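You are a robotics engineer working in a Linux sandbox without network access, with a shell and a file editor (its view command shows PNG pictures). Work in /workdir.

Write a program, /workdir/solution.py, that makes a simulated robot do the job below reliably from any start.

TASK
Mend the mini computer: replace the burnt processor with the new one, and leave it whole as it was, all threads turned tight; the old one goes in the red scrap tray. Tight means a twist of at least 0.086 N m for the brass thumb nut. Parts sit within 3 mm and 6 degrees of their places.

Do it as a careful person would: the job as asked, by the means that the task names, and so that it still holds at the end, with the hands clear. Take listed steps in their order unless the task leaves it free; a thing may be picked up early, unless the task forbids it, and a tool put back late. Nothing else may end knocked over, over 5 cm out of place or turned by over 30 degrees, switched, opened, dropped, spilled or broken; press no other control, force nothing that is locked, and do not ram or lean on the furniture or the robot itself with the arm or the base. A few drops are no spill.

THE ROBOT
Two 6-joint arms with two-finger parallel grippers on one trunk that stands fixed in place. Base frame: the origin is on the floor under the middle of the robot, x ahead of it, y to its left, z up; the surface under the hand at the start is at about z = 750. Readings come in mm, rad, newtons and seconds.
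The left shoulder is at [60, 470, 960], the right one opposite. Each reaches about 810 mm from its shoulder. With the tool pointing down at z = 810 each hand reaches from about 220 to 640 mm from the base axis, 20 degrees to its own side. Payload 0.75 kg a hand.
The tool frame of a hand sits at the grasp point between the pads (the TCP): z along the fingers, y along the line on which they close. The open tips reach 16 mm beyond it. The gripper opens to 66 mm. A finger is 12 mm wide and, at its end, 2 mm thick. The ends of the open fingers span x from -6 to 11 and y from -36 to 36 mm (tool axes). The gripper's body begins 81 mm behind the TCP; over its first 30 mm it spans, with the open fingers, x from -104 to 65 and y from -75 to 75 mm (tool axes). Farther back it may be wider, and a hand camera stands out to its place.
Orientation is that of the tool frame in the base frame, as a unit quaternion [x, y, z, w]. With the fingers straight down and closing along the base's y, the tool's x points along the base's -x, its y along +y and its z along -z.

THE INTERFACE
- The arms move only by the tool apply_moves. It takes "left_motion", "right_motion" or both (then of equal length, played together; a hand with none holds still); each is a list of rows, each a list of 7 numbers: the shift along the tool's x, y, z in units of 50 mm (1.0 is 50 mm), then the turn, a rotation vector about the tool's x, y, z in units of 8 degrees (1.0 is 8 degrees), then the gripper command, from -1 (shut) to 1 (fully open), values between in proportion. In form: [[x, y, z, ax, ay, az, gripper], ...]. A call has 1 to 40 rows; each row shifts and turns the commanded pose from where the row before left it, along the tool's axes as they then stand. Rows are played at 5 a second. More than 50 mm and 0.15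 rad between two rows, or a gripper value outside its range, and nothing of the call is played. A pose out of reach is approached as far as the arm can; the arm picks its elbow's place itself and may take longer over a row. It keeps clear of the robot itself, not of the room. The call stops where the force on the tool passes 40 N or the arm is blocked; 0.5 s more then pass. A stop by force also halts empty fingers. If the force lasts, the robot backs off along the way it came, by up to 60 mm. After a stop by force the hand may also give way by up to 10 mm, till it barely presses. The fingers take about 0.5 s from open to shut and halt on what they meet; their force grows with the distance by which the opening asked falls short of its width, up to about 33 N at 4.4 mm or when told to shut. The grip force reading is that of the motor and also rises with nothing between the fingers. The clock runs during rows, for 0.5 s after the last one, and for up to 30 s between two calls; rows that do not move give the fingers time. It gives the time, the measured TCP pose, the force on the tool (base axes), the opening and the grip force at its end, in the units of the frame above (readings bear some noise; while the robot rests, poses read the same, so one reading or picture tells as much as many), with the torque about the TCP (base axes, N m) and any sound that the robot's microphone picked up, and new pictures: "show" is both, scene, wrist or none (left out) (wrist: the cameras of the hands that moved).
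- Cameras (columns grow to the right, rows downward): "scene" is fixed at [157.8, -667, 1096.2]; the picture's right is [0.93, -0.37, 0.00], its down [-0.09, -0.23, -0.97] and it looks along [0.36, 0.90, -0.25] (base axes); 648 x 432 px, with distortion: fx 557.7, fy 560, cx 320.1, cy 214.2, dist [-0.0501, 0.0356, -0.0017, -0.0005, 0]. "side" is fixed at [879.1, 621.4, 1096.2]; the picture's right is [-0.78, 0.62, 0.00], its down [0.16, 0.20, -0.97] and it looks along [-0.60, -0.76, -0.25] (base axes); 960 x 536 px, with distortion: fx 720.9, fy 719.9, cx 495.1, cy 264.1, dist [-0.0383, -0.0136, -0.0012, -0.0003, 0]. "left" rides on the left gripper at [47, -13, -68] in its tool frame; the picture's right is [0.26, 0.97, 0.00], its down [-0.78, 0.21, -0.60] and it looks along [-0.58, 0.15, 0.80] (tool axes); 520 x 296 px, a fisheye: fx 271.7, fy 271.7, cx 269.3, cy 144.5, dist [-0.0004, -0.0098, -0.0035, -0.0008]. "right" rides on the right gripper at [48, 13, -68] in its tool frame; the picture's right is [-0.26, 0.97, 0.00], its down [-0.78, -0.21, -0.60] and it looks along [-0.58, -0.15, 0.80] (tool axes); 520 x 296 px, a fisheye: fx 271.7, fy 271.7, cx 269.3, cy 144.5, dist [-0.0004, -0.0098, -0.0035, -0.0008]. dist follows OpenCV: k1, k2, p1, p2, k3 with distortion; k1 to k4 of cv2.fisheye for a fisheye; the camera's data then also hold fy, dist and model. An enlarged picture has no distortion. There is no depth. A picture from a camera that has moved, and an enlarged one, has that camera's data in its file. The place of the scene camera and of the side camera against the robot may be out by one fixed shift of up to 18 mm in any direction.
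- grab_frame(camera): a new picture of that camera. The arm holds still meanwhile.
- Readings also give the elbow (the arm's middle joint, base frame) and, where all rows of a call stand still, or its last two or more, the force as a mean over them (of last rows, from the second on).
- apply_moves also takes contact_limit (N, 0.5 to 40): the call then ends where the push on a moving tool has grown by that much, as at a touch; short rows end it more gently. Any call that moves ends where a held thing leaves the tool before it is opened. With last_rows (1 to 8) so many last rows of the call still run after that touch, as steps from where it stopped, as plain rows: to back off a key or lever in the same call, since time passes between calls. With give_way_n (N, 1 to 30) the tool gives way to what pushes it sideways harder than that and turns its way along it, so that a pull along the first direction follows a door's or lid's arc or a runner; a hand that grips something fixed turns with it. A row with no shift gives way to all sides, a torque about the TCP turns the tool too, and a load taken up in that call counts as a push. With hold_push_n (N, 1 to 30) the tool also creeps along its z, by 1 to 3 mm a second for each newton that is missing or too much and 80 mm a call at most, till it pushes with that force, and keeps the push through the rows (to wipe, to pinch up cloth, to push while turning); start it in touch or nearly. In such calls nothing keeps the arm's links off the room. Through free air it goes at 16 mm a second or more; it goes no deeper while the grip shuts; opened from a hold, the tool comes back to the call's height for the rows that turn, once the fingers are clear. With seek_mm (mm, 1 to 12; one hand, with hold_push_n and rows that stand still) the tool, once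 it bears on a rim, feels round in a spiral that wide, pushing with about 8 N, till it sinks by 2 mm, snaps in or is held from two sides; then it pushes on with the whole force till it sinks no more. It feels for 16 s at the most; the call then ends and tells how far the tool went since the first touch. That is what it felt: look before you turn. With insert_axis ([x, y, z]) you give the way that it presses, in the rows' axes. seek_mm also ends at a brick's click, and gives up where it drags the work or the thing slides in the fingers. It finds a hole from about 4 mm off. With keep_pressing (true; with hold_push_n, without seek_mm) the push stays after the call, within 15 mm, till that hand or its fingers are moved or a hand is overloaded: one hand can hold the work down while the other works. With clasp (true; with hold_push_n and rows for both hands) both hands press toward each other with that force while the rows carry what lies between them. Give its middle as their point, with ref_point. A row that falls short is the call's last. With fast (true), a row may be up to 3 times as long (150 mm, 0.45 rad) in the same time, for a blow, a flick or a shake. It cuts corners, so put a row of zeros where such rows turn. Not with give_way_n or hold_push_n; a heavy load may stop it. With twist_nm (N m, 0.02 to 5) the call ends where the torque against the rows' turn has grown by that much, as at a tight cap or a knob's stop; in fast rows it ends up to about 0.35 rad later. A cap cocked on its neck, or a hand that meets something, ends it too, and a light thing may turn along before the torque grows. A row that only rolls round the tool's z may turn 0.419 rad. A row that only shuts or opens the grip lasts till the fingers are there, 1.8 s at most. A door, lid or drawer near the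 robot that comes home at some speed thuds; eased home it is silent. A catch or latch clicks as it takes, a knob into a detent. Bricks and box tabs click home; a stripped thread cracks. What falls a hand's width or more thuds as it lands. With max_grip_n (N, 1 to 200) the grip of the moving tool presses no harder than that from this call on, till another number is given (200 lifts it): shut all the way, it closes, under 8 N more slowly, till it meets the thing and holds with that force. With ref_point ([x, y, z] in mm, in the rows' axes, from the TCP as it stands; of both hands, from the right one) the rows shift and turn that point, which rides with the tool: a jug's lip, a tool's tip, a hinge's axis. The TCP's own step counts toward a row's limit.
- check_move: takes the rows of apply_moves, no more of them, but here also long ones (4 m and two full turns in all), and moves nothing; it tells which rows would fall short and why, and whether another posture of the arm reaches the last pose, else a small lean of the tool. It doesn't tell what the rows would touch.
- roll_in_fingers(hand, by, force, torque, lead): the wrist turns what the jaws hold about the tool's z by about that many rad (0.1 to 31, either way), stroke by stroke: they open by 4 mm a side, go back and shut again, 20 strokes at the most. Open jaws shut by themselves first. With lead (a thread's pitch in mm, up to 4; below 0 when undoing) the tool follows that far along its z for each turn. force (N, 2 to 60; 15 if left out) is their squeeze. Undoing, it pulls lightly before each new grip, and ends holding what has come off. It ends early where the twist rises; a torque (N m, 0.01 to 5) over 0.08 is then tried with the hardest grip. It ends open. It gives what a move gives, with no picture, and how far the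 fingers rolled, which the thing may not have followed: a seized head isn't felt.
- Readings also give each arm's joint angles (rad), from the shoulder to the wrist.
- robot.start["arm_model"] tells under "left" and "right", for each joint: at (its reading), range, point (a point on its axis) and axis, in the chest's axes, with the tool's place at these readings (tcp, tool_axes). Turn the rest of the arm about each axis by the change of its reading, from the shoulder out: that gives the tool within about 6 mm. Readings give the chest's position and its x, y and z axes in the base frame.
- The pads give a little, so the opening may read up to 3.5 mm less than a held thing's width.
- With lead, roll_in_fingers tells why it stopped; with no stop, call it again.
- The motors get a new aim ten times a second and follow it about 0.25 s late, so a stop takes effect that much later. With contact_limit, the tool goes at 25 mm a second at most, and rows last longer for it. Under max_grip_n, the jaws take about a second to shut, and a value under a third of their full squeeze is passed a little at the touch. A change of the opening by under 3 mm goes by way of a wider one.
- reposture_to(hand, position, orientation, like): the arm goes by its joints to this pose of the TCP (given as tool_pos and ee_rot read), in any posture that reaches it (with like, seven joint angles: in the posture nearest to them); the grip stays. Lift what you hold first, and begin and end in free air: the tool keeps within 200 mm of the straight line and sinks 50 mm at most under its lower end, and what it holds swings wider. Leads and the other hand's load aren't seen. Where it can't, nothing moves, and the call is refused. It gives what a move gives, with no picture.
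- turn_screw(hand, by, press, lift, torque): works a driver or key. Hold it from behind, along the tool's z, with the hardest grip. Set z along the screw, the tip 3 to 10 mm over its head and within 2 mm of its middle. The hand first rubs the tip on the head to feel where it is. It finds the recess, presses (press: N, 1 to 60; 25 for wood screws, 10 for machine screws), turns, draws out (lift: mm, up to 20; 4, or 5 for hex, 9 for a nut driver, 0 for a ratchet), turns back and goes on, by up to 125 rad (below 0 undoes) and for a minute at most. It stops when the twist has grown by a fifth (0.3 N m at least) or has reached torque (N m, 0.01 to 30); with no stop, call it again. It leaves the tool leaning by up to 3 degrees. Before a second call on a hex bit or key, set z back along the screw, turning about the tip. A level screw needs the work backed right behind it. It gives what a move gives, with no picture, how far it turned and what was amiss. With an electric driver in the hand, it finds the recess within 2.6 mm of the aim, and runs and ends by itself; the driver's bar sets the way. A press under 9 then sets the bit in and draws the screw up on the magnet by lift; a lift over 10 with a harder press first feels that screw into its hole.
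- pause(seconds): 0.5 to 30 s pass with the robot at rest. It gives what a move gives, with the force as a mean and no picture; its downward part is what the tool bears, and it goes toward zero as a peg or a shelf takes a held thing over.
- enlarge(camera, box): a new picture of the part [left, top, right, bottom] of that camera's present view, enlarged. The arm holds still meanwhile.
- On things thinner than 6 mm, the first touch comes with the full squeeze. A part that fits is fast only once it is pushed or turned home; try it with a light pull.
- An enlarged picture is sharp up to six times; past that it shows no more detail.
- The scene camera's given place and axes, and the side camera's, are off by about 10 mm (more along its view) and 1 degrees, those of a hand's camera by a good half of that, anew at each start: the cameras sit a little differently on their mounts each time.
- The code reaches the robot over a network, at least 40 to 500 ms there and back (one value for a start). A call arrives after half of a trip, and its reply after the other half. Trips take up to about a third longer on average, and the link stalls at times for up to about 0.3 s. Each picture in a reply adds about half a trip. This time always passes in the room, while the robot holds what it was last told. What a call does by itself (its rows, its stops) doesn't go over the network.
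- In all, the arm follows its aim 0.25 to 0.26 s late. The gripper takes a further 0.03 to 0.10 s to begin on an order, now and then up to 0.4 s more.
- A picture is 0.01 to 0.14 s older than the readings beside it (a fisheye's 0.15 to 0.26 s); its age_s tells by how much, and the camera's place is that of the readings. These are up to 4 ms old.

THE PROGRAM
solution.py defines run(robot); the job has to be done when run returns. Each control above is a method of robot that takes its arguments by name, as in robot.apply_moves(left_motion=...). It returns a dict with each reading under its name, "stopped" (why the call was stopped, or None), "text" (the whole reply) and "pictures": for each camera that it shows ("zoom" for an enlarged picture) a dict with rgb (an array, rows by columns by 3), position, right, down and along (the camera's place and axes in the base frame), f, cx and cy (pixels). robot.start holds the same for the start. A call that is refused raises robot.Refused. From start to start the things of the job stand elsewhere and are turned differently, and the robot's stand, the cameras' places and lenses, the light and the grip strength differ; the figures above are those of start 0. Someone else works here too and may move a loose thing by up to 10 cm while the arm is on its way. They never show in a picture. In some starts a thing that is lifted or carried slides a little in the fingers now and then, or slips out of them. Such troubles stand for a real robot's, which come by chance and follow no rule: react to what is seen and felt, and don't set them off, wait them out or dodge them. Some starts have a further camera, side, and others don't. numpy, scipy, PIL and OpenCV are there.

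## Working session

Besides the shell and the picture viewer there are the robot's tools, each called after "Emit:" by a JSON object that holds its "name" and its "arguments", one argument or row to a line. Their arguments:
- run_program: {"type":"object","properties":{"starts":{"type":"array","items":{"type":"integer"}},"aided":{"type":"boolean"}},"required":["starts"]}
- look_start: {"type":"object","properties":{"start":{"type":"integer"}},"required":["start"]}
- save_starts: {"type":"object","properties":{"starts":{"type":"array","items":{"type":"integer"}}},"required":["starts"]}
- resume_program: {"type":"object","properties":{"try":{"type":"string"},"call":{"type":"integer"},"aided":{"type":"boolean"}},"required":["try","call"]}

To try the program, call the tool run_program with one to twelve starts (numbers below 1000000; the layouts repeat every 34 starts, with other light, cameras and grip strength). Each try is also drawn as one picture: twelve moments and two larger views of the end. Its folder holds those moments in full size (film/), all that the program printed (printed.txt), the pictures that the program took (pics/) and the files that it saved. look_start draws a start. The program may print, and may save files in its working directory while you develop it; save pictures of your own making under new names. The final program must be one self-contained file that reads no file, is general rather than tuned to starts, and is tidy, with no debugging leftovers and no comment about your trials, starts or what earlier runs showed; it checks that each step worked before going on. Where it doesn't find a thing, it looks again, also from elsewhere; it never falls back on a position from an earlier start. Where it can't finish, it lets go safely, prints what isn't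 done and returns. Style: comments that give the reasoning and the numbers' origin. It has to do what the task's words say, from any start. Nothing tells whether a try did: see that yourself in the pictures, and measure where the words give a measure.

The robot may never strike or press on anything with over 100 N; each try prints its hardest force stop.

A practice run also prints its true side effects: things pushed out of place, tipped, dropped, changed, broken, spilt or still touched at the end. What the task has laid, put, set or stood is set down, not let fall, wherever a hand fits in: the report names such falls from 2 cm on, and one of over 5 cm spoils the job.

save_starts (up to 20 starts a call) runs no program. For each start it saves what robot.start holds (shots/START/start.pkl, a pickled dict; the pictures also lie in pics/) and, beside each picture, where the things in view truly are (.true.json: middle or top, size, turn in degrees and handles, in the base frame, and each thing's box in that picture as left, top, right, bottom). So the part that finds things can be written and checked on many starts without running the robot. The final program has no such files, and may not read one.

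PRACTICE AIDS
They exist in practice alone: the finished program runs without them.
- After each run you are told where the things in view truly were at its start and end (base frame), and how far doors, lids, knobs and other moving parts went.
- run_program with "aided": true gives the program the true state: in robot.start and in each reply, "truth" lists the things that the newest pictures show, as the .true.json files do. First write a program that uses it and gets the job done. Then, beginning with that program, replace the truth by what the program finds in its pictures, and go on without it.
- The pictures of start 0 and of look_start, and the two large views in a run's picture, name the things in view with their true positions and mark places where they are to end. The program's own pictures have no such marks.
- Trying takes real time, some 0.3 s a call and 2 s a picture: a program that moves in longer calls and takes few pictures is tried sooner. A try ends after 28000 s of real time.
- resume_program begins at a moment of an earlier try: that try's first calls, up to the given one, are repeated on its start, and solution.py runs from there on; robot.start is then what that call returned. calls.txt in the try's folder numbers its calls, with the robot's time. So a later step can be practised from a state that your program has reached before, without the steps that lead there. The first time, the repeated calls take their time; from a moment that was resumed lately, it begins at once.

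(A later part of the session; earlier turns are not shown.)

Emit:
{"name": "run_program", "arguments": {
  "starts": [228,229,230,231,232,233,234,235,236,237,238,239],
  "aided": false
}}

```text
start 228: the program ran to its end; ended at 1223 s after 801 calls; force stops 0; side effects: none; picture: runs/035_start228/film.png
truly, at the start (base frame, mm): opened mini computer middle [393.0, 19.0, 787.0], turned -101.0 degrees; new processor middle [411.0, 213.0, 764.0], turned -105.0 degrees; finned heat sink middle [393.0, 19.0, 786.0], turned -101.0 degrees; blue clamp bar middle [393.0, 19.0, 800.0], turned -101.0 degrees; brass thumb nut middle [384.0, -26.0, 809.0], turned -101.0 degrees; fan bracket middle [393.0, 19.0, 814.0], turned -101.0 degrees; red scrap tray top [415.0, -210.0, 754.0], turned -90.0 degrees; red scrap tray middle [415.0, -210.0, 761.0], turned -90.0 degrees; chip rest middle [411.0, 213.0, 756.0], turned -105.0 degrees; kitchen scale tare button middle [584.0, -240.0, 769.0], slid to -0.0 (shut 0.0, open 2.0); kitchen scale middle [670.0, -185.0, 759.0], turned -90.0 degrees; microfibre cloth middle [613.0, 88.0, 753.0]; laptop bottom cover middle [610.0, 393.0, 752.0], turned -95.0 degrees; tools drawer middle [444.0, -40.0, 587.0], slid to 0.0 (shut 0.0, open 380.0)
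truly, at the end (base frame, mm): opened mini computer middle [387.0, 22.0, 787.0], turned -102.0 degrees; new processor middle [387.0, 21.0, 773.0], turned -102.0 degrees; finned heat sink middle [387.0, 22.0, 786.0], turned -103.0 degrees; blue clamp bar middle [387.0, 22.0, 800.0], turned -103.0 degrees; brass thumb nut middle [377.0, -23.0, 809.0], turned -86.0 degrees; fan bracket middle [387.0, 22.0, 814.0], turned -102.0 degrees; burnt processor middle [295.0, -108.0, 752.0], turned -83.0 degrees; red scrap tray top [415.0, -210.0, 754.0], turned -90.0 degrees; chip rest middle [411.0, 213.0, 756.0], turned -105.0 degrees; red scrap tray middle [415.0, -210.0, 761.0], turned -90.0 degrees; microfibre cloth middle [613.0, 88.0, 753.0]; tools drawer middle [444.0, -40.0, 587.0], slid to 0.0 (shut 0.0, open 380.0); kitchen scale tare button middle [584.0, -240.0, 769.0], slid to -0.0 (shut 0.0, open 2.0); laptop bottom cover middle [610.0, 393.0, 752.0], turned -95.0 degrees; kitchen scale middle [670.0, -185.0, 759.0], turned -90.0 degrees; steel screw dish middle [750.0, 150.0, 765.0], turned -90.0 degrees
truly, parts that move: kitchen scale tare button slides from 0 (shut) to 2 (open) mm: -0 at the start, -0 to -0 on the way, -0 at the end; tools drawer slides from 0 (shut) to 380 (open) mm: 0 at the start, 0 to 0 on the way, 0 at the end; drives drawer slides from 0 (shut) to 380 (open) mm: 0 at the start, 0 to 0 on the way, 0 at the end
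FAILED 19 put the burnt processor in the tray
sim 1223.1 pics 247 real 2268 cpu 130 MB 214

start 229: the program ran to its end; ended at 1043 s after 734 calls; force stops 0; side effects: none; picture: runs/035_start229/film.png
truly, at the start (base frame, mm): opened mini computer middle [400.0, -72.0, 787.0], turned -115.0 degrees; new processor middle [398.0, 119.0, 764.0], turned -75.0 degrees; finned heat sink middle [400.0, -72.0, 786.0], turned -115.0 degrees; blue clamp bar middle [400.0, -72.0, 800.0], turned -115.0 degrees; fan bracket middle [400.0, -72.0, 814.0], turned -115.0 degrees; red scrap tray top [415.0, -260.0, 754.0], turned -90.0 degrees; chip rest middle [398.0, 119.0, 756.0], turned -75.0 degrees; red scrap tray middle [415.0, -260.0, 761.0], turned -90.0 degrees; kitchen scale tare button middle [584.0, -290.0, 769.0], slid to -0.0 (shut 0.0, open 2.0); microfibre cloth middle [613.0, 38.0, 753.0]; kitchen scale middle [670.0, -235.0, 759.0], turned -90.0 degrees
truly, at the end (base frame, mm): opened mini computer middle [403.0, -70.0, 787.0], turned -113.0 degrees; new processor middle [403.0, -70.0, 773.0], turned -113.0 degrees; finned heat sink middle [402.0, -70.0, 786.0], turned -113.0 degrees; blue clamp bar middle [402.0, -70.0, 800.0], turned -113.0 degrees; fan bracket middle [403.0, -70.0, 814.0], turned -113.0 degrees; burnt processor middle [412.0, -258.0, 756.0], turned -60.0 degrees; red scrap tray top [413.0, -255.0, 754.0], turned -90.0 degrees; red scrap tray middle [413.0, -255.0, 761.0], turned -90.0 degrees; kitchen scale tare button middle [584.0, -290.0, 769.0], slid to -0.0 (shut 0.0, open 2.0); laptop bottom cover middle [610.0, 343.0, 752.0], turned -95.0 degrees; chip rest middle [397.0, 115.0, 756.0],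 turned -75.0 degrees
truly, parts that move: kitchen scale tare button slides from 0 (shut) to 2 (open) mm: -0 at the start, -0 to -0 on the way, -0 at the end; tools drawer slides from 0 (shut) to 380 (open) mm: 0 at the start, 0 to 0 on the way, 0 at the end; cables drawer slides from 0 (shut) to 380 (open) mm: 0 at the start, 0 to 0 on the way, 0 at the end
done
sim 1043.3 pics 181 real 2001 cpu 80 MB 250

start 230: the program ran to its end; ended at 1021 s after 674 calls; force stops 1, the hardest at 40 N; side effects: none; picture: runs/035_start230/film.png
truly, at the start (base frame, mm): opened mini computer middle [399.0, 137.0, 787.0], turned -132.0 degrees; new processor middle [360.0, 342.0, 764.0], turned -79.0 degrees; finned heat sink middle [399.0, 137.0, 786.0], turned -132.0 degrees; blue clamp bar middle [399.0, 137.0, 800.0], turned -132.0 degrees; fan bracket middle [399.0, 137.0, 814.0], turned -132.0 degrees; red scrap tray top [415.0, -110.0, 754.0], turned -90.0 degrees; red scrap tray middle [415.0, -110.0, 761.0], turned -90.0 degrees; chip rest middle [360.0, 342.0, 756.0], turned -79.0 degrees; kitchen scale tare button middle [584.0, -140.0, 769.0], slid to -0.0 (shut 0.0, open 2.0); kitchen scale middle [670.0, -85.0, 759.0], turned -90.0 degrees; microfibre cloth middle [613.0, 188.0, 753.0]
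truly, at the end (base frame, mm): opened mini computer middle [390.0, 124.0, 787.0], turned -136.0 degrees; new processor middle [390.0, 124.0, 773.0], turned -136.0 degrees; finned heat sink middle [390.0, 124.0, 786.0], turned -136.0 degrees; blue clamp bar middle [390.0, 125.0, 800.0], turned -136.0 degrees; fan bracket middle [390.0, 124.0, 814.0], turned -136.0 degrees; burnt processor middle [414.0, -108.0, 756.0], turned -45.0 degrees; red scrap tray top [415.0, -110.0, 754.0], turned -90.0 degrees; chip rest middle [360.0, 342.0, 756.0], turned -79.0 degrees; laptop bottom cover middle [610.0, 493.0, 752.0], turned -95.0 degrees; red scrap tray middle [415.0, -110.0, 761.0], turned -90.0 degrees
truly, parts that move: kitchen scale tare button slides from 0 (shut) to 2 (open) mm: -0 at the start, -0 to -0 on the way, -0 at the end; cables drawer slides from 0 (shut) to 380 (open) mm: 0 at the start, 0 to 0 on the way, 0 at the end; drives drawer slides from 0 (shut) to 380 (open) mm: 0 at the start, 0 to 0 on the way, 0 at the end; fume fan switch slides from 0 (shut) to 12 (open) mm: 0 at the start, 0 to 0 on the way, 0 at the end
done
sim 1020.6 pics 189 real 1995 cpu 96 MB 356

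start 231: the program ran to its end; ended at 1168 s after 712 calls; force stops 0; side effects: none; picture: runs/035_start231/film.png
truly, at the start (base frame, mm): opened mini computer middle [430.0, 134.0, 787.0], turned -85.0 degrees; new processor middle [437.0, 284.0, 764.0], turned -94.0 degrees; finned heat sink middle [430.0, 134.0, 786.0], turned -85.0 degrees; blue clamp bar middle [430.0, 134.0, 800.0], turned -85.0 degrees; brass thumb nut middle [426.0, 180.0, 809.0], turned -85.0 degrees; fan bracket middle [430.0, 134.0, 814.0], turned -85.0 degrees; red scrap tray top [415.0, -110.0, 754.0], turned -90.0 degrees; red scrap tray middle [415.0, -110.0, 761.0], turned -90.0 degrees; chip rest middle [437.0, 284.0, 756.0], turned -94.0 degrees; kitchen scale tare button middle [584.0, -140.0, 769.0], slid to -0.0 (shut 0.0, open 2.0); laptop bottom cover middle [610.0, 493.0, 752.0], turned -95.0 degrees; kitchen scale middle [670.0, -85.0, 759.0], turned -90.0 degrees; microfibre cloth middle [613.0, 188.0, 753.0]
truly, at the end (base frame, mm): opened mini computer middle [429.0, 135.0, 787.0], turned -88.0 degrees; new processor middle [429.0, 135.0, 773.0], turned -88.0 degrees; finned heat sink middle [429.0, 135.0, 786.0], turned -88.0 degrees; blue clamp bar middle [428.0, 135.0, 800.0], turned -88.0 degrees; brass thumb nut middle [427.0, 181.0, 809.0], turned -57.0 degrees; fan bracket middle [429.0, 135.0, 814.0], turned -88.0 degrees; burnt processor middle [418.0, -112.0, 756.0], turned -44.0 degrees; red scrap tray top [419.0, -114.0, 754.0], turned -90.0 degrees; chip rest middle [437.0, 284.0, 756.0], turned -94.0 degrees; laptop bottom cover middle [610.0, 493.0, 752.0], turned -95.0 degrees; red scrap tray middle [419.0, -114.0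, 761.0], turned -90.0 degrees; kitchen scale tare button middle [584.0, -140.0, 769.0], slid to -0.0 (shut 0.0, open 2.0)
truly, parts that move: kitchen scale tare button slides from 0 (shut) to 2 (open) mm: -0 at the start, -0 to -0 on the way, -0 at the end; fume fan switch slides from 0 (shut) to 12 (open) mm: 0 at the start, 0 to 0 on the way, 0 at the end; fume fan rotor turns from 0 (shut) to 360 (open) degrees: -0 at the start, -0 to -0 on the way, -0 at the end
done
sim 1168.0 pics 186 real 2103 cpu 85 MB 234

start 232: the program ran to its end; ended at 1330 s after 774 calls; force stops 0; side effects: none; picture: runs/035_start232/film.png
truly, at the start (base frame, mm): opened mini computer middle [450.0, 44.0, 787.0], turned -100.0 degrees; new processor middle [415.0, 252.0, 764.0], turned -90.0 degrees; finned heat sink middle [450.0, 44.0, 786.0], turned -100.0 degrees; blue clamp bar middle [450.0, 44.0, 800.0], turned -100.0 degrees; fan bracket middle [450.0, 44.0, 814.0], turned -100.0 degrees; red scrap tray top [465.0, -160.0, 754.0], turned -90.0 degrees; red scrap tray middle [465.0, -160.0, 761.0], turned -90.0 degrees; chip rest middle [415.0, 252.0, 756.0], turned -90.0 degrees; kitchen scale tare button middle [634.0, -190.0, 769.0], slid to -0.0 (shut 0.0, open 2.0); tools drawer middle [494.0, 10.0, 587.0], slid to 0.0 (shut 0.0, open 380.0); kitchen scale middle [720.0, -135.0, 759.0], turned -90.0 degrees
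truly, at the end (base frame, mm): opened mini computer middle [450.0, 48.0, 787.0], turned -101.0 degrees; new processor middle [450.0, 48.0, 773.0], turned -101.0 degrees; finned heat sink middle [450.0, 49.0, 786.0], turned -101.0 degrees; blue clamp bar middle [450.0, 48.0, 800.0], turned -101.0 degrees; fan bracket middle [450.0, 48.0, 814.0], turned -101.0 degrees; burnt processor middle [468.0, -154.0, 756.0], turned -52.0 degrees; red scrap tray top [465.0, -160.0, 754.0], turned -90.0 degrees; chip rest middle [415.0, 252.0, 756.0], turned -90.0 degrees; red scrap tray middle [465.0, -160.0, 761.0], turned -90.0 degrees; laptop bottom cover middle [660.0, 443.0, 752.0], turned -95.0 degrees
truly, parts that move: kitchen scale tare button slides from 0 (shut) to 2 (open) mm: -0 at the start, -0 to -0 on the way, -0 at the end; tools drawer slides from 0 (shut) to 380 (open) mm: 0 at the start, 0 to 0 on the way, 0 at the end; cables drawer slides from 0 (shut) to 380 (open) mm: 0 at the start, 0 to 0 on the way, 0 at the end; drives drawer slides from 0 (shut) to 380 (open) mm: 0 at the start, 0 to 0 on the way, 0 at the end
done
sim 1329.4 pics 201 real 2374 cpu 90 MB 236

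start 233: the program ran to its end; ended at 880 s after 617 calls; force stops 1, the hardest at 40 N; side effects: none; picture: runs/035_start233/film.png
truly, at the start (base frame, mm): opened mini computer middle [416.0, 131.0, 787.0], turned -84.0 degrees; new processor middle [313.0, 366.0, 764.0], turned -79.0 degrees; finned heat sink middle [416.0, 131.0, 786.0], turned -84.0 degrees; blue clamp bar middle [416.0, 131.0, 800.0], turned -84.0 degrees; fan bracket middle [416.0, 131.0, 814.0], turned -84.0 degrees; red scrap tray top [415.0, -60.0, 754.0], turned -90.0 degrees; red scrap tray middle [415.0, -60.0, 761.0], turned -90.0 degrees; kitchen scale tare button middle [584.0, -90.0, 769.0], slid to -0.0 (shut 0.0, open 2.0); chip rest middle [313.0, 366.0, 756.0], turned -79.0 degrees; kitchen scale middle [670.0, -35.0, 759.0], turned -90.0 degrees; microfibre cloth middle [613.0, 238.0, 753.0]
truly, at the end (base frame, mm): opened mini computer middle [408.0, 131.0, 787.0], turned -85.0 degrees; new processor middle [408.0, 131.0, 773.0], turned -85.0 degrees; finned heat sink middle [408.0, 131.0, 786.0], turned -86.0 degrees; blue clamp bar middle [407.0, 132.0, 800.0], turned -86.0 degrees; fan bracket middle [408.0, 131.0, 814.0], turned -85.0 degrees; burnt processor middle [412.0, -55.0, 756.0], turned -41.0 degrees; red scrap tray top [412.0, -56.0, 754.0], turned -90.0 degrees; chip rest middle [313.0, 366.0, 756.0], turned -79.0 degrees; laptop bottom cover middle [610.0, 543.0, 752.0], turned -95.0 degrees; microfibre cloth middle [613.0, 238.0, 753.0]
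truly, parts that move: kitchen scale tare button slides from 0 (shut) to 2 (open) mm: -0 at the start, -0 to -0 on the way, -0 at the end; fume fan switch slides from 0 (shut) to 12 (open) mm: 0 at the start, 0 to 0 on the way, 0 at the end; fume fan rotor turns from 0 (shut) to 360 (open) degrees: -0 at the start, -0 to -0 on the way, -0 at the end
done
sim 880.1 pics 171 real 1787 cpu 76 MB 227

start 234: the program ran to its end; ended at 1096 s after 642 calls; force stops 0; side effects: none; picture: runs/035_start234/film.png
truly, at the start (base frame, mm): opened mini computer middle [468.0, 41.0, 787.0], turned -72.0 degrees; new processor middle [434.0, 248.0, 764.0], turned -119.0 degrees; finned heat sink middle [468.0, 41.0, 786.0], turned -72.0 degrees; blue clamp bar middle [468.0, 41.0, 800.0], turned -72.0 degrees; brass thumb nut middle [453.0, 85.0, 809.0], turned -72.0 degrees; fan bracket middle [468.0, 41.0, 814.0], turned -72.0 degrees; red scrap tray top [515.0, -160.0, 754.0], turned -90.0 degrees; chip rest middle [434.0, 248.0, 756.0], turned -119.0 degrees; red scrap tray middle [515.0, -160.0, 761.0], turned -90.0 degrees; microfibre cloth middle [713.0, 138.0, 753.0]
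truly, at the end (base frame, mm): opened mini computer middle [470.0, 44.0, 787.0], turned -71.0 degrees; new processor middle [470.0, 44.0, 773.0], turned -71.0 degrees; finned heat sink middle [470.0, 44.0, 786.0], turned -71.0 degrees; blue clamp bar middle [470.0, 45.0, 800.0], turned -71.0 degrees; brass thumb nut middle [455.0, 87.0, 809.0], turned 176.0 degrees; fan bracket middle [470.0, 44.0, 814.0], turned -71.0 degrees; burnt processor middle [515.0, -159.0, 756.0], turned -55.0 degrees; red scrap tray top [515.0, -160.0, 754.0], turned -90.0 degrees; chip rest middle [434.0, 248.0, 756.0], turned -119.0 degrees; red scrap tray middle [515.0, -160.0, 761.0], turned -90.0 degrees
truly, parts that move: kitchen scale tare button slides from 0 (shut) to 2 (open) mm: -0 at the start, -0 to -0 on the way, -0 at the end; drives drawer slides from 0 (shut) to 380 (open) mm: 0 at the start, 0 to 0 on the way, 0 at the end; fume fan switch slides from 0 (shut) to 12 (open) mm: 0 at the start, 0 to 0 on the way, 0 at the end
done
sim 1095.7 pics 166 real 2001 cpu 72 MB 238

start 235: the program ran to its end; ended at 1335 s after 710 calls; force stops 0; side effects: none; picture: runs/035_start235/film.png
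truly, at the start (base frame, mm): opened mini computer middle [410.0, 211.0, 787.0], turned -91.0 degrees; new processor middle [569.0, 204.0, 764.0], turned -106.0 degrees; finned heat sink middle [410.0, 211.0, 786.0], turned -91.0 degrees; blue clamp bar middle [410.0, 211.0, 800.0], turned -91.0 degrees; fan bracket middle [410.0, 211.0, 814.0], turned -91.0 degrees; red scrap tray top [433.0, 13.0, 754.0], turned 40.0 degrees; red scrap tray middle [433.0, 13.0, 761.0], turned 40.0 degrees; chip rest middle [569.0, 204.0, 756.0], turned -106.0 degrees; kitchen scale tare button middle [684.0, -140.0, 769.0], slid to -0.0 (shut 0.0, open 2.0); tools drawer middle [544.0, 60.0, 587.0], slid to 0.0 (shut 0.0, open 380.0)
truly, at the end (base frame, mm): opened mini computer middle [403.0, 214.0, 787.0], turned -88.0 degrees; new processor middle [403.0, 214.0, 773.0], turned -88.0 degrees; finned heat sink middle [403.0, 214.0, 786.0], turned -89.0 degrees; blue clamp bar middle [403.0, 214.0, 800.0], turned -89.0 degrees; fan bracket middle [403.0, 214.0, 814.0], turned -88.0 degrees; burnt processor middle [436.0, 13.0, 756.0], turned -52.0 degrees; red scrap tray top [436.0, 13.0, 754.0], turned 40.0 degrees; chip rest middle [569.0, 204.0, 756.0], turned -107.0 degrees
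truly, parts that move: kitchen scale tare button slides from 0 (shut) to 2 (open) mm: -0 at the start, -0 to -0 on the way, -0 at the end; tools drawer slides from 0 (shut) to 380 (open) mm: 0 at the start, 0 to 0 on the way, 0 at the end; cables drawer slides from 0 (shut) to 380 (open) mm: 0 at the start, 0 to 0 on the way, 0 at the end; drives drawer slides from 0 (shut) to 380 (open) mm: 0 at the start, 0 to 0 on the way, 0 at the end
done
sim 1334.4 pics 219 real 2323 cpu 131 MB 375

start 236: the program ran to its end; ended at 921 s after 636 calls; force stops 0; side effects: none; picture: runs/035_start236/film.png
truly, at the start (base frame, mm): opened mini computer middle [361.0, 10.0, 787.0], turned -125.0 degrees; new processor middle [381.0, 189.0, 764.0], turned -107.0 degrees; finned heat sink middle [361.0, 10.0, 786.0], turned -125.0 degrees; blue clamp bar middle [361.0, 10.0, 800.0], turned -125.0 degrees; brass thumb nut middle [388.0, 47.0, 809.0], turned -125.0 degrees; brass thumb nut middle [334.0, -28.0, 809.0], turned -125.0 degrees; fan bracket middle [361.0, 10.0, 814.0], turned -125.0 degrees; red scrap tray top [415.0, -210.0, 754.0], turned -90.0 degrees; chip rest middle [381.0, 189.0, 756.0], turned -107.0 degrees; red scrap tray middle [415.0, -210.0, 761.0], turned -90.0 degrees; microfibre cloth middle [613.0, 88.0, 753.0]; kitchen scale tare button middle [584.0, -240.0, 769.0], slid to -0.0 (shut 0.0, open 2.0)
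truly, at the end (base frame, mm): opened mini computer middle [353.0, 22.0, 787.0], turned -128.0 degrees; new processor middle [353.0, 22.0, 773.0], turned -128.0 degrees; finned heat sink middle [353.0, 22.0, 786.0], turned -129.0 degrees; blue clamp bar middle [352.0, 22.0, 800.0], turned -129.0 degrees; brass thumb nut middle [381.0, 58.0, 809.0], turned -10.0 degrees; brass thumb nut middle [324.0, -14.0, 809.0], turned -126.0 degrees; fan bracket middle [353.0, 22.0, 814.0], turned -128.0 degrees; burnt processor middle [418.0, -211.0, 756.0], turned -54.0 degrees; red scrap tray top [418.0, -215.0, 754.0], turned -90.0 degrees; red scrap tray middle [418.0, -215.0, 761.0], turned -90.0 degrees; chip rest middle [381.0, 189.0, 756.0], turned -107.0 degrees; kitchen scale tare button middle [584.0, -240.0, 769.0], slid to -0.0 (shut 0.0, open 2.0); laptop bottom cover middle [610.0, 393.0, 752.0], turned -95.0 degrees
truly, parts that move: kitchen scale tare button slides from 0 (shut) to 2 (open) mm: -0 at the start, -0 to -0 on the way, -0 at the end; tools drawer slides from 0 (shut) to 380 (open) mm: 0 at the start, 0 to 0 on the way, 0 at the end
done
sim 920.9 pics 180 real 1843 cpu 94 MB 350

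start 237: the program ran to its end; ended at 1128 s after 611 calls; force stops 0; side effects: none; picture: runs/035_start237/film.png
truly, at the start (base frame, mm): opened mini computer middle [383.0, 125.0, 787.0], turned -66.0 degrees; new processor middle [319.0, 329.0, 764.0], turned -93.0 degrees; finned heat sink middle [383.0, 125.0, 786.0], turned -66.0 degrees; blue clamp bar middle [383.0, 125.0, 800.0], turned -66.0 degrees; fan bracket middle [383.0, 125.0, 814.0], turned -66.0 degrees; red scrap tray top [415.0, -60.0, 754.0], turned -90.0 degrees; red scrap tray middle [415.0, -60.0, 761.0], turned -90.0 degrees; chip rest middle [319.0, 329.0, 756.0], turned -93.0 degrees; kitchen scale tare button middle [584.0, -90.0, 769.0], slid to -0.0 (shut 0.0, open 2.0); microfibre cloth middle [613.0, 238.0, 753.0]; laptop bottom cover middle [610.0, 543.0, 752.0], turned -95.0 degrees; kitchen scale middle [670.0, -35.0, 759.0], turned -90.0 degrees; steel screw dish middle [750.0, 300.0, 765.0], turned -90.0 degrees
truly, at the end (base frame, mm): opened mini computer middle [378.0, 133.0, 787.0], turned -67.0 degrees; new processor middle [378.0, 133.0, 773.0], turned -67.0 degrees; finned heat sink middle [378.0, 133.0, 786.0], turned -67.0 degrees; blue clamp bar middle [378.0, 133.0, 800.0], turned -67.0 degrees; fan bracket middle [378.0, 133.0, 814.0], turned -67.0 degrees; burnt processor middle [414.0, -59.0, 756.0], turned 49.0 degrees; red scrap tray top [415.0, -60.0, 754.0], turned -90.0 degrees; chip rest middle [319.0, 329.0, 756.0], turned -93.0 degrees; laptop bottom cover middle [610.0, 543.0, 752.0], turned -95.0 degrees; microfibre cloth middle [613.0, 238.0, 753.0]
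truly, parts that move: kitchen scale tare button slides from 0 (shut) to 2 (open) mm: -0 at the start, -0 to -0 on the way, -0 at the end; tools drawer slides from 0 (shut) to 380 (open) mm: 0 at the start, 0 to 0 on the way, 0 at the end; cables drawer slides from 0 (shut) to 380 (open) mm: 0 at the start, 0 to 0 on the way, 0 at the end; drives drawer slides from 0 (shut) to 380 (open) mm: 0 at the start, 0 to 0 on the way, 0 at the end; fume fan switch slides from 0 (shut) to 12 (open) mm: 0 at the start, 0 to 0 on the way, 0 at the end
done
sim 1128.0 pics 163 real 2047 cpu 72 MB 225

start 238: the program ran to its end; ended at 1079 s after 693 calls; force stops 0; side effects: none; picture: runs/035_start238/film.png
truly, at the start (base frame, mm): opened mini computer middle [471.0, 51.0, 787.0], turned -78.0 degrees; new processor middle [424.0, 281.0, 764.0], turned -105.0 degrees; finned heat sink middle [471.0, 51.0, 786.0], turned -78.0 degrees; blue clamp bar middle [471.0, 51.0, 800.0], turned -78.0 degrees; brass thumb nut middle [461.0, 96.0, 809.0], turned -78.0 degrees; fan bracket middle [471.0, 51.0, 814.0], turned -78.0 degrees; red scrap tray top [515.0, -160.0, 754.0], turned -90.0 degrees; red scrap tray middle [515.0, -160.0, 761.0], turned -90.0 degrees; chip rest middle [424.0, 281.0, 756.0], turned -105.0 degrees; kitchen scale tare button middle [684.0, -190.0, 769.0], slid to -0.0 (shut 0.0, open 2.0)
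truly, at the end (base frame, mm): opened mini computer middle [472.0, 54.0, 787.0], turned -78.0 degrees; new processor middle [472.0, 54.0, 773.0], turned -78.0 degrees; finned heat sink middle [472.0, 54.0, 786.0], turned -78.0 degrees; blue clamp bar middle [471.0, 54.0, 800.0], turned -78.0 degrees; brass thumb nut middle [463.0, 99.0, 809.0], turned -30.0 degrees; fan bracket middle [472.0, 54.0, 814.0], turned -78.0 degrees; burnt processor middle [515.0, -157.0, 756.0], turned -146.0 degrees; red scrap tray top [514.0, -158.0, 754.0], turned -90.0 degrees; chip rest middle [424.0, 281.0, 756.0], turned -105.0 degrees; red scrap tray middle [514.0, -158.0, 761.0], turned -90.0 degrees
truly, parts that move: kitchen scale tare button slides from 0 (shut) to 2 (open) mm: -0 at the start, -0 to -0 on the way, -0 at the end; drives drawer slides from 0 (shut) to 380 (open) mm: 0 at the start, 0 to 0 on the way, 0 at the end
done
sim 1079.4 pics 173 real 2037 cpu 80 MB 238

start 239: the program ran to its end; ended at 1142 s after 729 calls; force stops 0; side effects: none; picture: runs/035_start239/film.png
truly, at the start (base frame, mm): opened mini computer middle [419.0, -42.0, 787.0], turned -133.0 degrees; new processor middle [385.0, 161.0, 764.0], turned -116.0 degrees; finned heat sink middle [419.0, -42.0, 786.0], turned -133.0 degrees; blue clamp bar middle [419.0, -42.0, 800.0], turned -133.0 degrees; fan bracket middle [419.0, -42.0, 814.0], turned -133.0 degrees; red scrap tray top [465.0, -260.0, 754.0], turned -90.0 degrees; red scrap tray middle [465.0, -260.0, 761.0], turned -90.0 degrees; chip rest middle [385.0, 161.0, 756.0], turned -116.0 degrees; kitchen scale tare button middle [634.0, -290.0, 769.0], slid to -0.0 (shut 0.0, open 2.0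); kitchen scale middle [720.0, -235.0, 759.0], turned -90.0 degrees
truly, at the end (base frame, mm): opened mini computer middle [420.0, -40.0, 787.0], turned -130.0 degrees; new processor middle [420.0, -40.0, 773.0], turned -130.0 degrees; finned heat sink middle [420.0, -40.0, 786.0], turned -130.0 degrees; blue clamp bar middle [420.0, -39.0, 800.0], turned -131.0 degrees; fan bracket middle [420.0, -40.0, 814.0], turned -130.0 degrees; burnt processor middle [465.0, -254.0, 756.0], turned -63.0 degrees; red scrap tray top [464.0, -255.0, 754.0], turned -90.0 degrees; red scrap tray middle [464.0, -255.0, 761.0], turned -90.0 degrees; chip rest middle [387.0, 162.0, 756.0], turned -115.0 degrees; kitchen scale tare button middle [634.0, -290.0, 769.0], slid to -0.0 (shut 0.0, open 2.0); laptop bottom cover middle [660.0, 343.0, 752.0], turned -95.0 degrees
truly, parts that move: kitchen scale tare button slides from 0 (shut) to 2 (open) mm: -0 at the start, -0 to -0 on the way, -0 at the end; drives drawer slides from 0 (shut) to 380 (open) mm: 0 at the start, 0 to 0 on the way, 0 at the end
done
sim 1141.6 pics 192 real 2107 cpu 81 MB 250
```

```bash
cd /workdir; grep -c Setback runs/035_*/log.txt; grep -h -B0 Setback runs/035_*/log.txt | sed 's/^ *//' | sort | uniq -c | sort -rn; awk '/=== step 19/{f=1} f' runs/035_start228/log.txt | cut -c1-190 | head -150
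```

```text
runs/035_start228/log.txt:10
runs/035_start229/log.txt:0
runs/035_start230/log.txt:2
runs/035_start231/log.txt:3
runs/035_start232/log.txt:1
runs/035_start233/log.txt:0
runs/035_start234/log.txt:0
runs/035_start235/log.txt:4
runs/035_start236/log.txt:2
runs/035_start237/log.txt:0
runs/035_start238/log.txt:0
runs/035_start239/log.txt:1
     22 --
     10 PRINT Setback: the right hand's views of the computer don't agree.
      2 PRINT Setback: the left arm was stopped: stopped in row 7 (left hand): the held thing left the tool; the commanded pose is now the measured one.
      2 PRINT Setback: the left arm can't reach the place for the burnt processor.
      2 PRINT Setback: the fingers didn't close on the clamp bar.
      2 PRINT Setback: the fan bracket isn't seen where it should be.
      1 PRINT Setback: the left arm was stopped: stopped in row 5 (left hand): the held thing left the tool; the commanded pose is now the measured one.
      1 PRINT Setback: the left arm was stopped: stopped in row 4 (left hand): the held thing left the tool; the commanded pose is now the measured one.
      1 PRINT Setback: the heat sink doesn't go all the way down.
      1 PRINT Setback: the clamp bar isn't seen where it should be.
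      1 PRINT Setback: the clamp bar doesn't go onto its seat.
=== step 19 put the burnt processor in the tray call 597 t 874.7
> 597 t875 attempt scrap burnt processor
 > 597 t875 scrap burnt processor
  > 597 t875 any_grip R burnt processor
   TROUBLE the right hand doesn't reach the burnt processor
  > 597 t875 take L burnt processor
   598 move [398.4 417.3 793. ]@-9 err [-13.    0.4  -2.2] [-1.1  0.4 -0. ] F [1.4, -0.2, 4.1]
   599 fit burnt processor 0.84/248  [-0.5  0.   0.4] [ 0.  -0.2  0.1]  0.1s
   600 move [398.5 417.3 775.3]@-9 err [ 2.6 -1.6 -0.3] [-0.8 -1.   0.3] F [-7.8, 1.6, 3.3]
   601 move [398.5 417.3 775.3]@-9 err [ 5.2 -3.2  1. ] [-0.6 -1.1  0.1] F [-2.9, 0.0, 3.7]
   602 move [398.5 417.3 775.3]@-9 err [ 0.7 -2.  -1. ] [-0.3 -0.3 -0. ] F [2.4, -1.1, 1.4]
   603 move [398.5 417.3 775.3]@-9 err [ 2.4 -1.1  3.1] [-0.  -0.7  0.3] F [0.0, -1.0, -7.1]
   604 move [398.5 417.3 775.3]@-9 err [-0.3 -1.6 -1. ] [-0.2 -0.  -0.4] F [2.0, -1.5, 3.9]
   605 move [398.5 417.3 775.3]@-9 err [0.5 0.8 0.7] [ 0.1 -0.2  0. ] F [-0.3, -0.7, -7.3]
   606 fit burnt processor 0.82/248  [ 1.  -0.2  0.2] [-0.1 -0.4  0.3]  0.1s
   608 grip 0 -> 36.3 32.7 moved [1.2 3.6 0.2]
   609 move [403.8 420.4 778.7]@-7 err [ 0.6 -2.5 -0.7] [-0.2 -0.1 -0.2] F [-1.6, 0.5, -9.2] gap 36.3
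   610 fit burnt processor 0.81/211  [-0.2 -0.1  0. ] [-0.4 -1.6  1. ] hand [ -7.2  -0.1 -15.3] [-0.4 -0.6  1. ] 0.1s
  > 610 t900 set_down L burnt processor hand_over
   > 610 t900 hand_over L burnt processor
   < hand_over [ 280.  -116.   749.8]@-83
   611 move [ 279.4 -120.   798.2]@-84 err [11.7 -6.   0.2] [ 0.2 -2.   0.3] F [-5.0, 11.3, 2.6] gap 36.3
   612 fit burnt processor 0.79/211  [-0.1 -0.1  0.4] [-0.1  0.6  0.9] hand [ -7.3  -0.1 -14.9] [-0.1 -0.   0.9] 0.1s
   613 move [ 279.6 -120.   776.9]@-84 err [ 4.   7.4 -6.1] [ 2.  -0.7  0.4] F [9.7, -27.9, -6.8] gap 36.7
   > 615 t911 let_go L burnt processor None
    616 grip 48 -> 48.1 0.1 moved [0. 0. 0.]
    617 move [ 281.6 -113.2  789.3]@-84 err [-4.6 12.2 -1.4] [2.9 1.2 0.1] F [8.3, -20.6, -6.2]
    618 fit burnt processor 0.83/248  [-0.7 -0.1 -0.6] [-0.2  0.  -0.1]  0.1s
  > 618 t913 withdraw L
   619 move [ 340.   423.  1019.8]@-0 err [-23.7   1.2  -3.7] [-0.8  0.6  1. ] F [8.5, -1.9, 0.8]
  > 619 t919 calibrate R 3 anchored=True
   620 move [319.7 -24.1 985.8]@57 err [-0.1  0.  -5.1] [-1.2 -0.6 -0.1] F [-10.2, -15.5, -6.2]
   621 grip 66.0 -> 66.0 0.1 moved [0.2 0.4 0. ]
   622 fit computer 0.88/1309  [10.7 22.9 -1.5] [ 2.1 -3.6  0.4] at [397.8  -1.  747.9]@-102 0.9s
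   623 move [370.4  -6.9 933.4]@106 err [0.1 1.9 1.2] [-0.1 -0.4  0.1] F [-3.2, -5.9, 1.3]
   624 fit computer 0.95/938  [0.4 1.  1.1] [-0.1 -0.2  0.1] at [392.3  24.  750.9]@-101 0.5s
   625 move [322.3  44.  919.3]@1 err [ 0.  -1.6 -4.8] [-0.8 -0.2  0.1] F [10.3, 24.9, 2.9]
   626 fit computer 0.89/909  [ 0.7  1.8 -0.2] [ 0.1 -0.2 -0.1] at [394.9  25.2 749.7]@-101 0.5s
   627 move [356.3  -6.4 875.9]@56 err [ 0.3 -2.6  1. ] [ 0.  -0.4 -0.3] F [9.3, 15.5, -2.7]
   628 fit computer 0.80/790  [ 1.2  0.9 -0.9] [ 0.1 -0.  -0.2] at [393.7  24.9 748.9]@-102 0.5s
   629 move [376.3  20.7 876.9]@46 err [ 0.  -0.4 -8.4] [-1.   0.7 -0.1] F [2.6, 4.5, -0.4]
   630 fit computer 0.30/692 BAD [ 4.1 -4.1 -1.7] [ 1.1  0.5 -1.4] at [388.5  23.4 748.1]@-103 0.6s
   > 630 t940 find R computer
    631 move [ 309.3  -29.7 1022.2]@56 err [ -6.3 -10.6   3.2] [-0.9  0.2  0.3] F [7.0, 11.3, 1.1]
    > 632 t943 hunt R View computer [393.28  26.59] 280 1.00
     search [('[393.3  26.6 749.8]@80', 0.78)] 0.1s
     633 fit computer 0.91/1356  [ 0.7 -0.8 -1.4] [-0.1 -0.1 -1.7] at [392.3  26.  748.3]@-102 0.6s
     633 fit computer 0.79/1379  [-0.8  0.9 -1.3] [ 0.2  0.2 -1.7] at [392.2  26.  748.5]@78 0.6s
    < hunt True
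   634 move [371.   -5.2 911.3]@81 err [ 1.1  1.9 11.4] [ 1.2 -0.8 -0. ] F [8.8, 12.6, 2.9]
   635 fit computer 0.94/862  [-1.1  0.8  2.2] [0.  0.1 0.1] at [393.4  26.9 750.5]@-102 0.7s
   636 move [355.6  23.2 912.7]@31 err [ 0.4  0.5 -8.7] [-0.8  0.3  0.1] F [-12.7, -22.5, -3.6]
   637 fit computer 0.87/951  [-0.1  0.5 -0.7] [ 0.2 -0.2  0. ] at [393.8  26.9 749.1]@-102 0.3s
   offsets [-0.57  0.32 -0.8   3.15 -2.25 -0.79] [393.7  27.2 749.8]@-102
   TROUBLE the right hand's views of the computer don't agree
  TROUBLE the right hand's views of the computer don't agree
 PRINT Setback: the right hand's views of the computer don't agree.
 > 637 t951 recover burnt processor
  639 move [356.7  24.2 924.7]@31 err [0.9 0.8 2.6] [ 0.2 -0.2  0.2] F [-2.5, -4.3, 0.0]
 > 639 t954 scrap burnt processor
  > 639 t954 calibrate R 3 anchored=True
   640 move [335.3 -10.6 986.2]@56 err [ -3.5  -6.3 -14.5] [-1.8  1.1 -0.1] F [2.1, 3.1, -4.5]
   641 grip 66.0 -> 66.1 0.0 moved [0.3 2.5 4.4]
   642 fit computer 0.93/1297  [ 0.4 -0.6 -1. ] [ 0.1 -0.1  0. ] at [393.   26.9 748.8]@-102 1.0s
   643 move [372.   -4.6 933.4]@106 err [ 2.8  5.4 14.5] [ 1.9 -1.3  0.3] F [2.7, 6.2, 4.7]
   644 fit computer 0.95/909  [-0.4  1.1  1. ] [-0.1  0.1 -0. ] at [394.3  26.9 750.8]@-102 0.6s
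   645 move [322.8  45.  919.3]@1 err [-0.8 -2.5 -8.3] [-1.1  0.4  0.1] F [4.3, 8.2, -2.6]
   646 fit computer 0.88/889  [ 0.7  0.1 -0.2] [ 0.  -0.  -0.1] at [393.7  26.5 749.6]@-102 0.5s
   647 move [357.   -5.5 875.8]@56 err [-0.7 -2.  -0.1] [ 0.2 -0.2 -0.2] F [10.0, 15.5, -2.8]
   648 fit computer 0.86/743  [-0.8  1.3  0.4] [ 0.   0.1 -0.2] at [395.2  27.8 750.1]@-102 0.5s
   649 move [376.1  20.8 876.9]@46 err [ 1.2  2.6 -1.3] [ 0.4 -0.4 -0.3] F [9.1, 14.6, 0.2]
   650 fit computer 0.90/734  [ 10.1  -3.9 -10.1] [-0.9 -1.9  0.2] at [387.2  17.6 739.7]@-102 0.5s
   offsets [-0.42 -1.46  1.76  3.2  -3.41 -0.98] [389.5  23.4 750.9]@-101
   TROUBLE the right hand's views of the computer don't agree
  TROUBLE the right hand's views of the computer don't agree
 PRINT Setback: the right hand's views of the computer don't agree.
 > 650 t973 recover burnt processor
  651 move [376.5  23.1 899.7]@46 err [ -0.8   0.1 -20. ] [0. 0. 0.] F [0.3, 0.3, -1.6]
 > 651 t974 scrap burnt processor
  > 651 t974 calibrate R 3 anchored=True
   652 move [331.3 -14.5 987.3]@56 err [-2.3 -1.7 -0. ] [-0.  -0.1  0.3] F [-0.9, -1.5, -4.7]
   653 grip 66.0 -> 66.0 0.1 moved [-0.4  0.1  2.1]
   654 fit computer 0.93/1281  [-2.4 -0.2  1.6] [ 0.1  0.3 -0. ] at [389.8  25.8 752.5]@-101 0.9s
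   655 move [368.7  -7.9 933.4]@106 err [0.8 3.2 8. ] [ 1.1 -0.5  0.1] F [1.5, 4.4, 5.2]
   656 fit computer 0.95/935  [-0.8  0.8  1.6] [-0.1  0.   0.2] at [390.6  24.2 751.4]@-101 0.6s
   657 move [321.1  43.2 919.3]@1 err [ 0.2 -0.9 -8.8] [-0.8  0.5 -0.3] F [6.5, 16.5, -0.8]
   658 fit computer 0.88/893  [-0.4  0.4 -0.1] [ 0.  0. -0.] at [392.5  25.8 749.7]@-101 0.4s
   659 move [355.2  -7.3 875.8]@56 err [-1.  -1.6 -0.8] [-0.3  0.1 -0.1] F [9.6, 16.0, -3.4]
   660 fit computer 0.82/753  [ 2.6 -0.8 -0.9] [-0.   0.  -0.1] at [390.7  23.  748.9]@-101 0.3s
   661 move [376.5  20.9 876.9]@46 err [-0.7 -1.2 -7.9] [-1.1  0.7 -0. ] F [8.0, 11.8, 0.5]
   662 fit computer 0.34/702 BAD [-6.6 -4.2 -5.8] [ 1.7 -2.1  0.3] at [390.7  34.1 744. ]@-101 0.6s
   > 662 t993 find R computer
    663 move [ 309.4  -29.4 1022.2]@56 err [-5.4 -8.7  4.5] [-0.3  0.1  0.1] F [7.6, 12.8, 1.8]
    > 664 t996 hunt R View computer [393.48  26.79] 280 1.00
     search [('[393.5  26.8 749.8]@80', 0.79)] 0.1s
     665 fit computer 0.90/1353  [-0.4 -0.8  0.2] [-0.   0.1 -1.4] at [392.8  27.3 750. ]@-101 0.6s
     665 fit computer 0.78/1378  [0.3 0.9 0.4] [ 0.1  0.  -1.4] at [392.7  27.2 750.1]@79 0.6s
    < hunt True
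   666 move [371.3  -4.  912.9]@81 err [ 2.4  1.5 10.7] [ 1.1 -0.7  0.1] F [5.4, 9.0, 4.2]
   667 fit computer 0.95/856  [ 0.8  1.3 -0.2] [-0.1 -0.1  0. ] at [393.8  26.3 749.8]@-101 0.7s
   668 move [352.1  21.3 912.7]@31 err [ 0.1 -1.  -9.4] [-0.9  0.8  0.2] F [-11.3, -19.1, -2.7]
   669 fit computer 0.87/922  [-1.5  0.7  0.7] [ 0.3 -0.   0. ] at [390.8  26.3 750.5]@-102 0.3s
   offsets [-0.45 -0.41  0.48  3.21 -2.89 -0.71] [391.7  26.6 749.8]@-102
   TROUBLE the right hand's views of the computer don't agree
  TROUBLE the right hand's views of the computer don't agree
 PRINT Setback: the right hand's views of the computer don't agree.
 > 669 t1004 recover burnt processor
  671 move [354.4  21.4 923.5]@32 err [ 0.2 -0.2 -0. ] [-0.2 -0.   0.1] F [-9.6, -18.6, -5.3]
 > 671 t1007 scrap burnt processor
  > 671 t1007 calibrate R 3 anchored=True
   672 move [333.5 -11.3 986.2]@56 err [-0.7 -2.4 -7.8] [-1.   0.6  0. ] F [5.2, 7.1, -2.5]
   673 grip 66.0 -> 66.1 0.2 moved [0.2 1.3 1.4]
   674 fit computer 0.93/1280  [ 0.3 -0.5 -0.4] [0. 0. 0.] at [391.2  26.3 749.3]@-102 0.9s
   675 move [369.9  -5.5 933.4]@106 err [-0.7  2.2 12.4] [ 1.2 -0.6  0.2] F [1.2, 3.6, 5.3]
   676 fit computer 0.95/949  [-1.   0.1  0.9] [-0.1  0.1  0.1] at [391.3  26.9 750.6]@-102 0.7s
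   677 move [321.2  44.5 919.3]@1 err [-0.4 -2.  -8. ] [-1.   0.2  0.4] F [8.2, 17.6, -0.6]
   678 fit computer 0.88/898  [ 0.7 -0.1 -0.5] [ 0.  -0.1 -0. ] at [392.   26.2 749.2]@-102 0.5s
   679 move [355.6  -5.9 875.8]@56 err [-0.7 -1.1  0.2] [ 0.3 -0.1  0.1] F [5.7, 12.1, -4.8]
   680 fit computer 0.85/722  [0.5 0.2 0.5] [ 0.1  0.1 -0.1] at [392.3  26.3 750.3]@-102 0.6s
   681 move [375.3  21.1 877. ]@46 err [ 1.8  3.1 -8.7] [-0.2 -0.1 -0.1] F [11.3, 18.0, -0.9]
   682 fit computer 0.47/657 BAD [  3.6 -12.6  -6.7] [-1.7 -0.6  1.8] at [379.2  26.  743.2]@-100 0.7s
   > 682 t1026 find R computer
    683 move [ 308.3  -29.4 1022.2]@56 err [ -7.9 -13.    0. ] [-1.2  0.5  0.2] F [2.7, 7.5, -2.4]
    > 684 t1029 hunt R View computer [392.26  27.  ] 280 1.00
     search [('[392.3  27.  749.8]@80', 0.79)] 0.1s
     685 fit computer 0.91/1363  [ 0.1 -0.1 -0. ] [ 0.   0.  -1.6] at [392.2  26.9 749.8]@-102 0.8s
     685 fit computer 0.79/1381  [-0.2  0.1  0.2] [ 0.1  0.  -1.6] at [392.1  26.9 749.9]@78 0.6s
    < hunt True
   686 move [370.7  -4.4 912.7]@81 err [ 3.5  4.2 16.8] [ 2.3 -1.2  0.2] F [4.5, 5.7, 5.4]
   687 fit computer 0.94/840  [-0.4  0.   1.2] [-0.2 -0.  -0.1] at [392.3  27.3 751. ]@-102 0.9s
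   688 move [353.7  22.6 912.7]@31 err [  1.7  -0.7 -10.5] [-0.8  0.4  0. ] F [0.3, -0.9, 1.8]
   689 fit computer 0.87/911  [-0.8  1.2 -0.4] [ 0.3 -0.1  0.1] at [392.7  26.8 749.3]@-102 0.3s
   offsets [-0.46 -0.05 -0.07  3.17 -2.59 -0.73] [392.2  27.  749.8]@-102
   TROUBLE the right hand's views of the computer don't agree
  TROUBLE the right hand's views of the computer don't agree
 PRINT Setback: the right hand's views of the computer don't agree.
 > 689 t1038 recover burnt processor
  691 move [356.3  22.5 921.3]@31 err [ 0.   0.  -1.4] [-0.  0.  0.] F [-11.1, -18.2, -4.3]
 > 691 t1041 scrap burnt processor
  > 691 t1041 calibrate R 3 anchored=True
   692 move [333.9 -10.9 986.2]@56 err [ -1.1  -2.3 -13.3] [-1.3  0.9 -0.2] F [2.3, 2.9, -4.6]
   693 grip 66.0 -> 66.1 0.1 moved [1.4 1.6 5. ]
   694 fit computer 0.93/1274  [ 0.8 -0.3 -0.6] [ 0.  -0.1 -0. ] at [391.8  26.3 749.2]@-102 1.0s
   695 move [370.8  -4.8 933.4]@106 err [ 0.6  4.6 15.5] [ 2.1 -1.2  0.2] F [0.7, 4.3, 4.8]
   696 fit computer 0.95/915  [-0.4 -0.6 -0.4] [-0.1  0.   0.2] at [391.3  27.2 749.3]@-101 0.7s
   697 move [321.4  44.7 919.3]@1 err [ 0.6  1.4 -0.2] [ 0.1 -0.1  0. ] F [4.2, 9.9, 2.2]
   698 fit computer 0.90/927  [ 0.4  0.7 -0.3] [ 0.2 -0.  -0.1] at [392.9  26.5 749.5]@-102 0.3s
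   699 move [355.4  -5.9 875.9]@56 err [-2.1 -1.9 -6.3] [-0.5  0.4 -0.2] F [9.8, 16.2, -2.6]
   700 fit computer 0.81/786  [ 0.5 -0.3  0. ] [ 0.   0.1 -0.2] at [391.7  26.4 749.8]@-102 0.3s
   701 move [375.3  21.2 877. ]@46 err [ 1.2  2.7 -2.3] [ 0.4 -0.3 -0.3] F [8.5, 13.9, 1.1]
```

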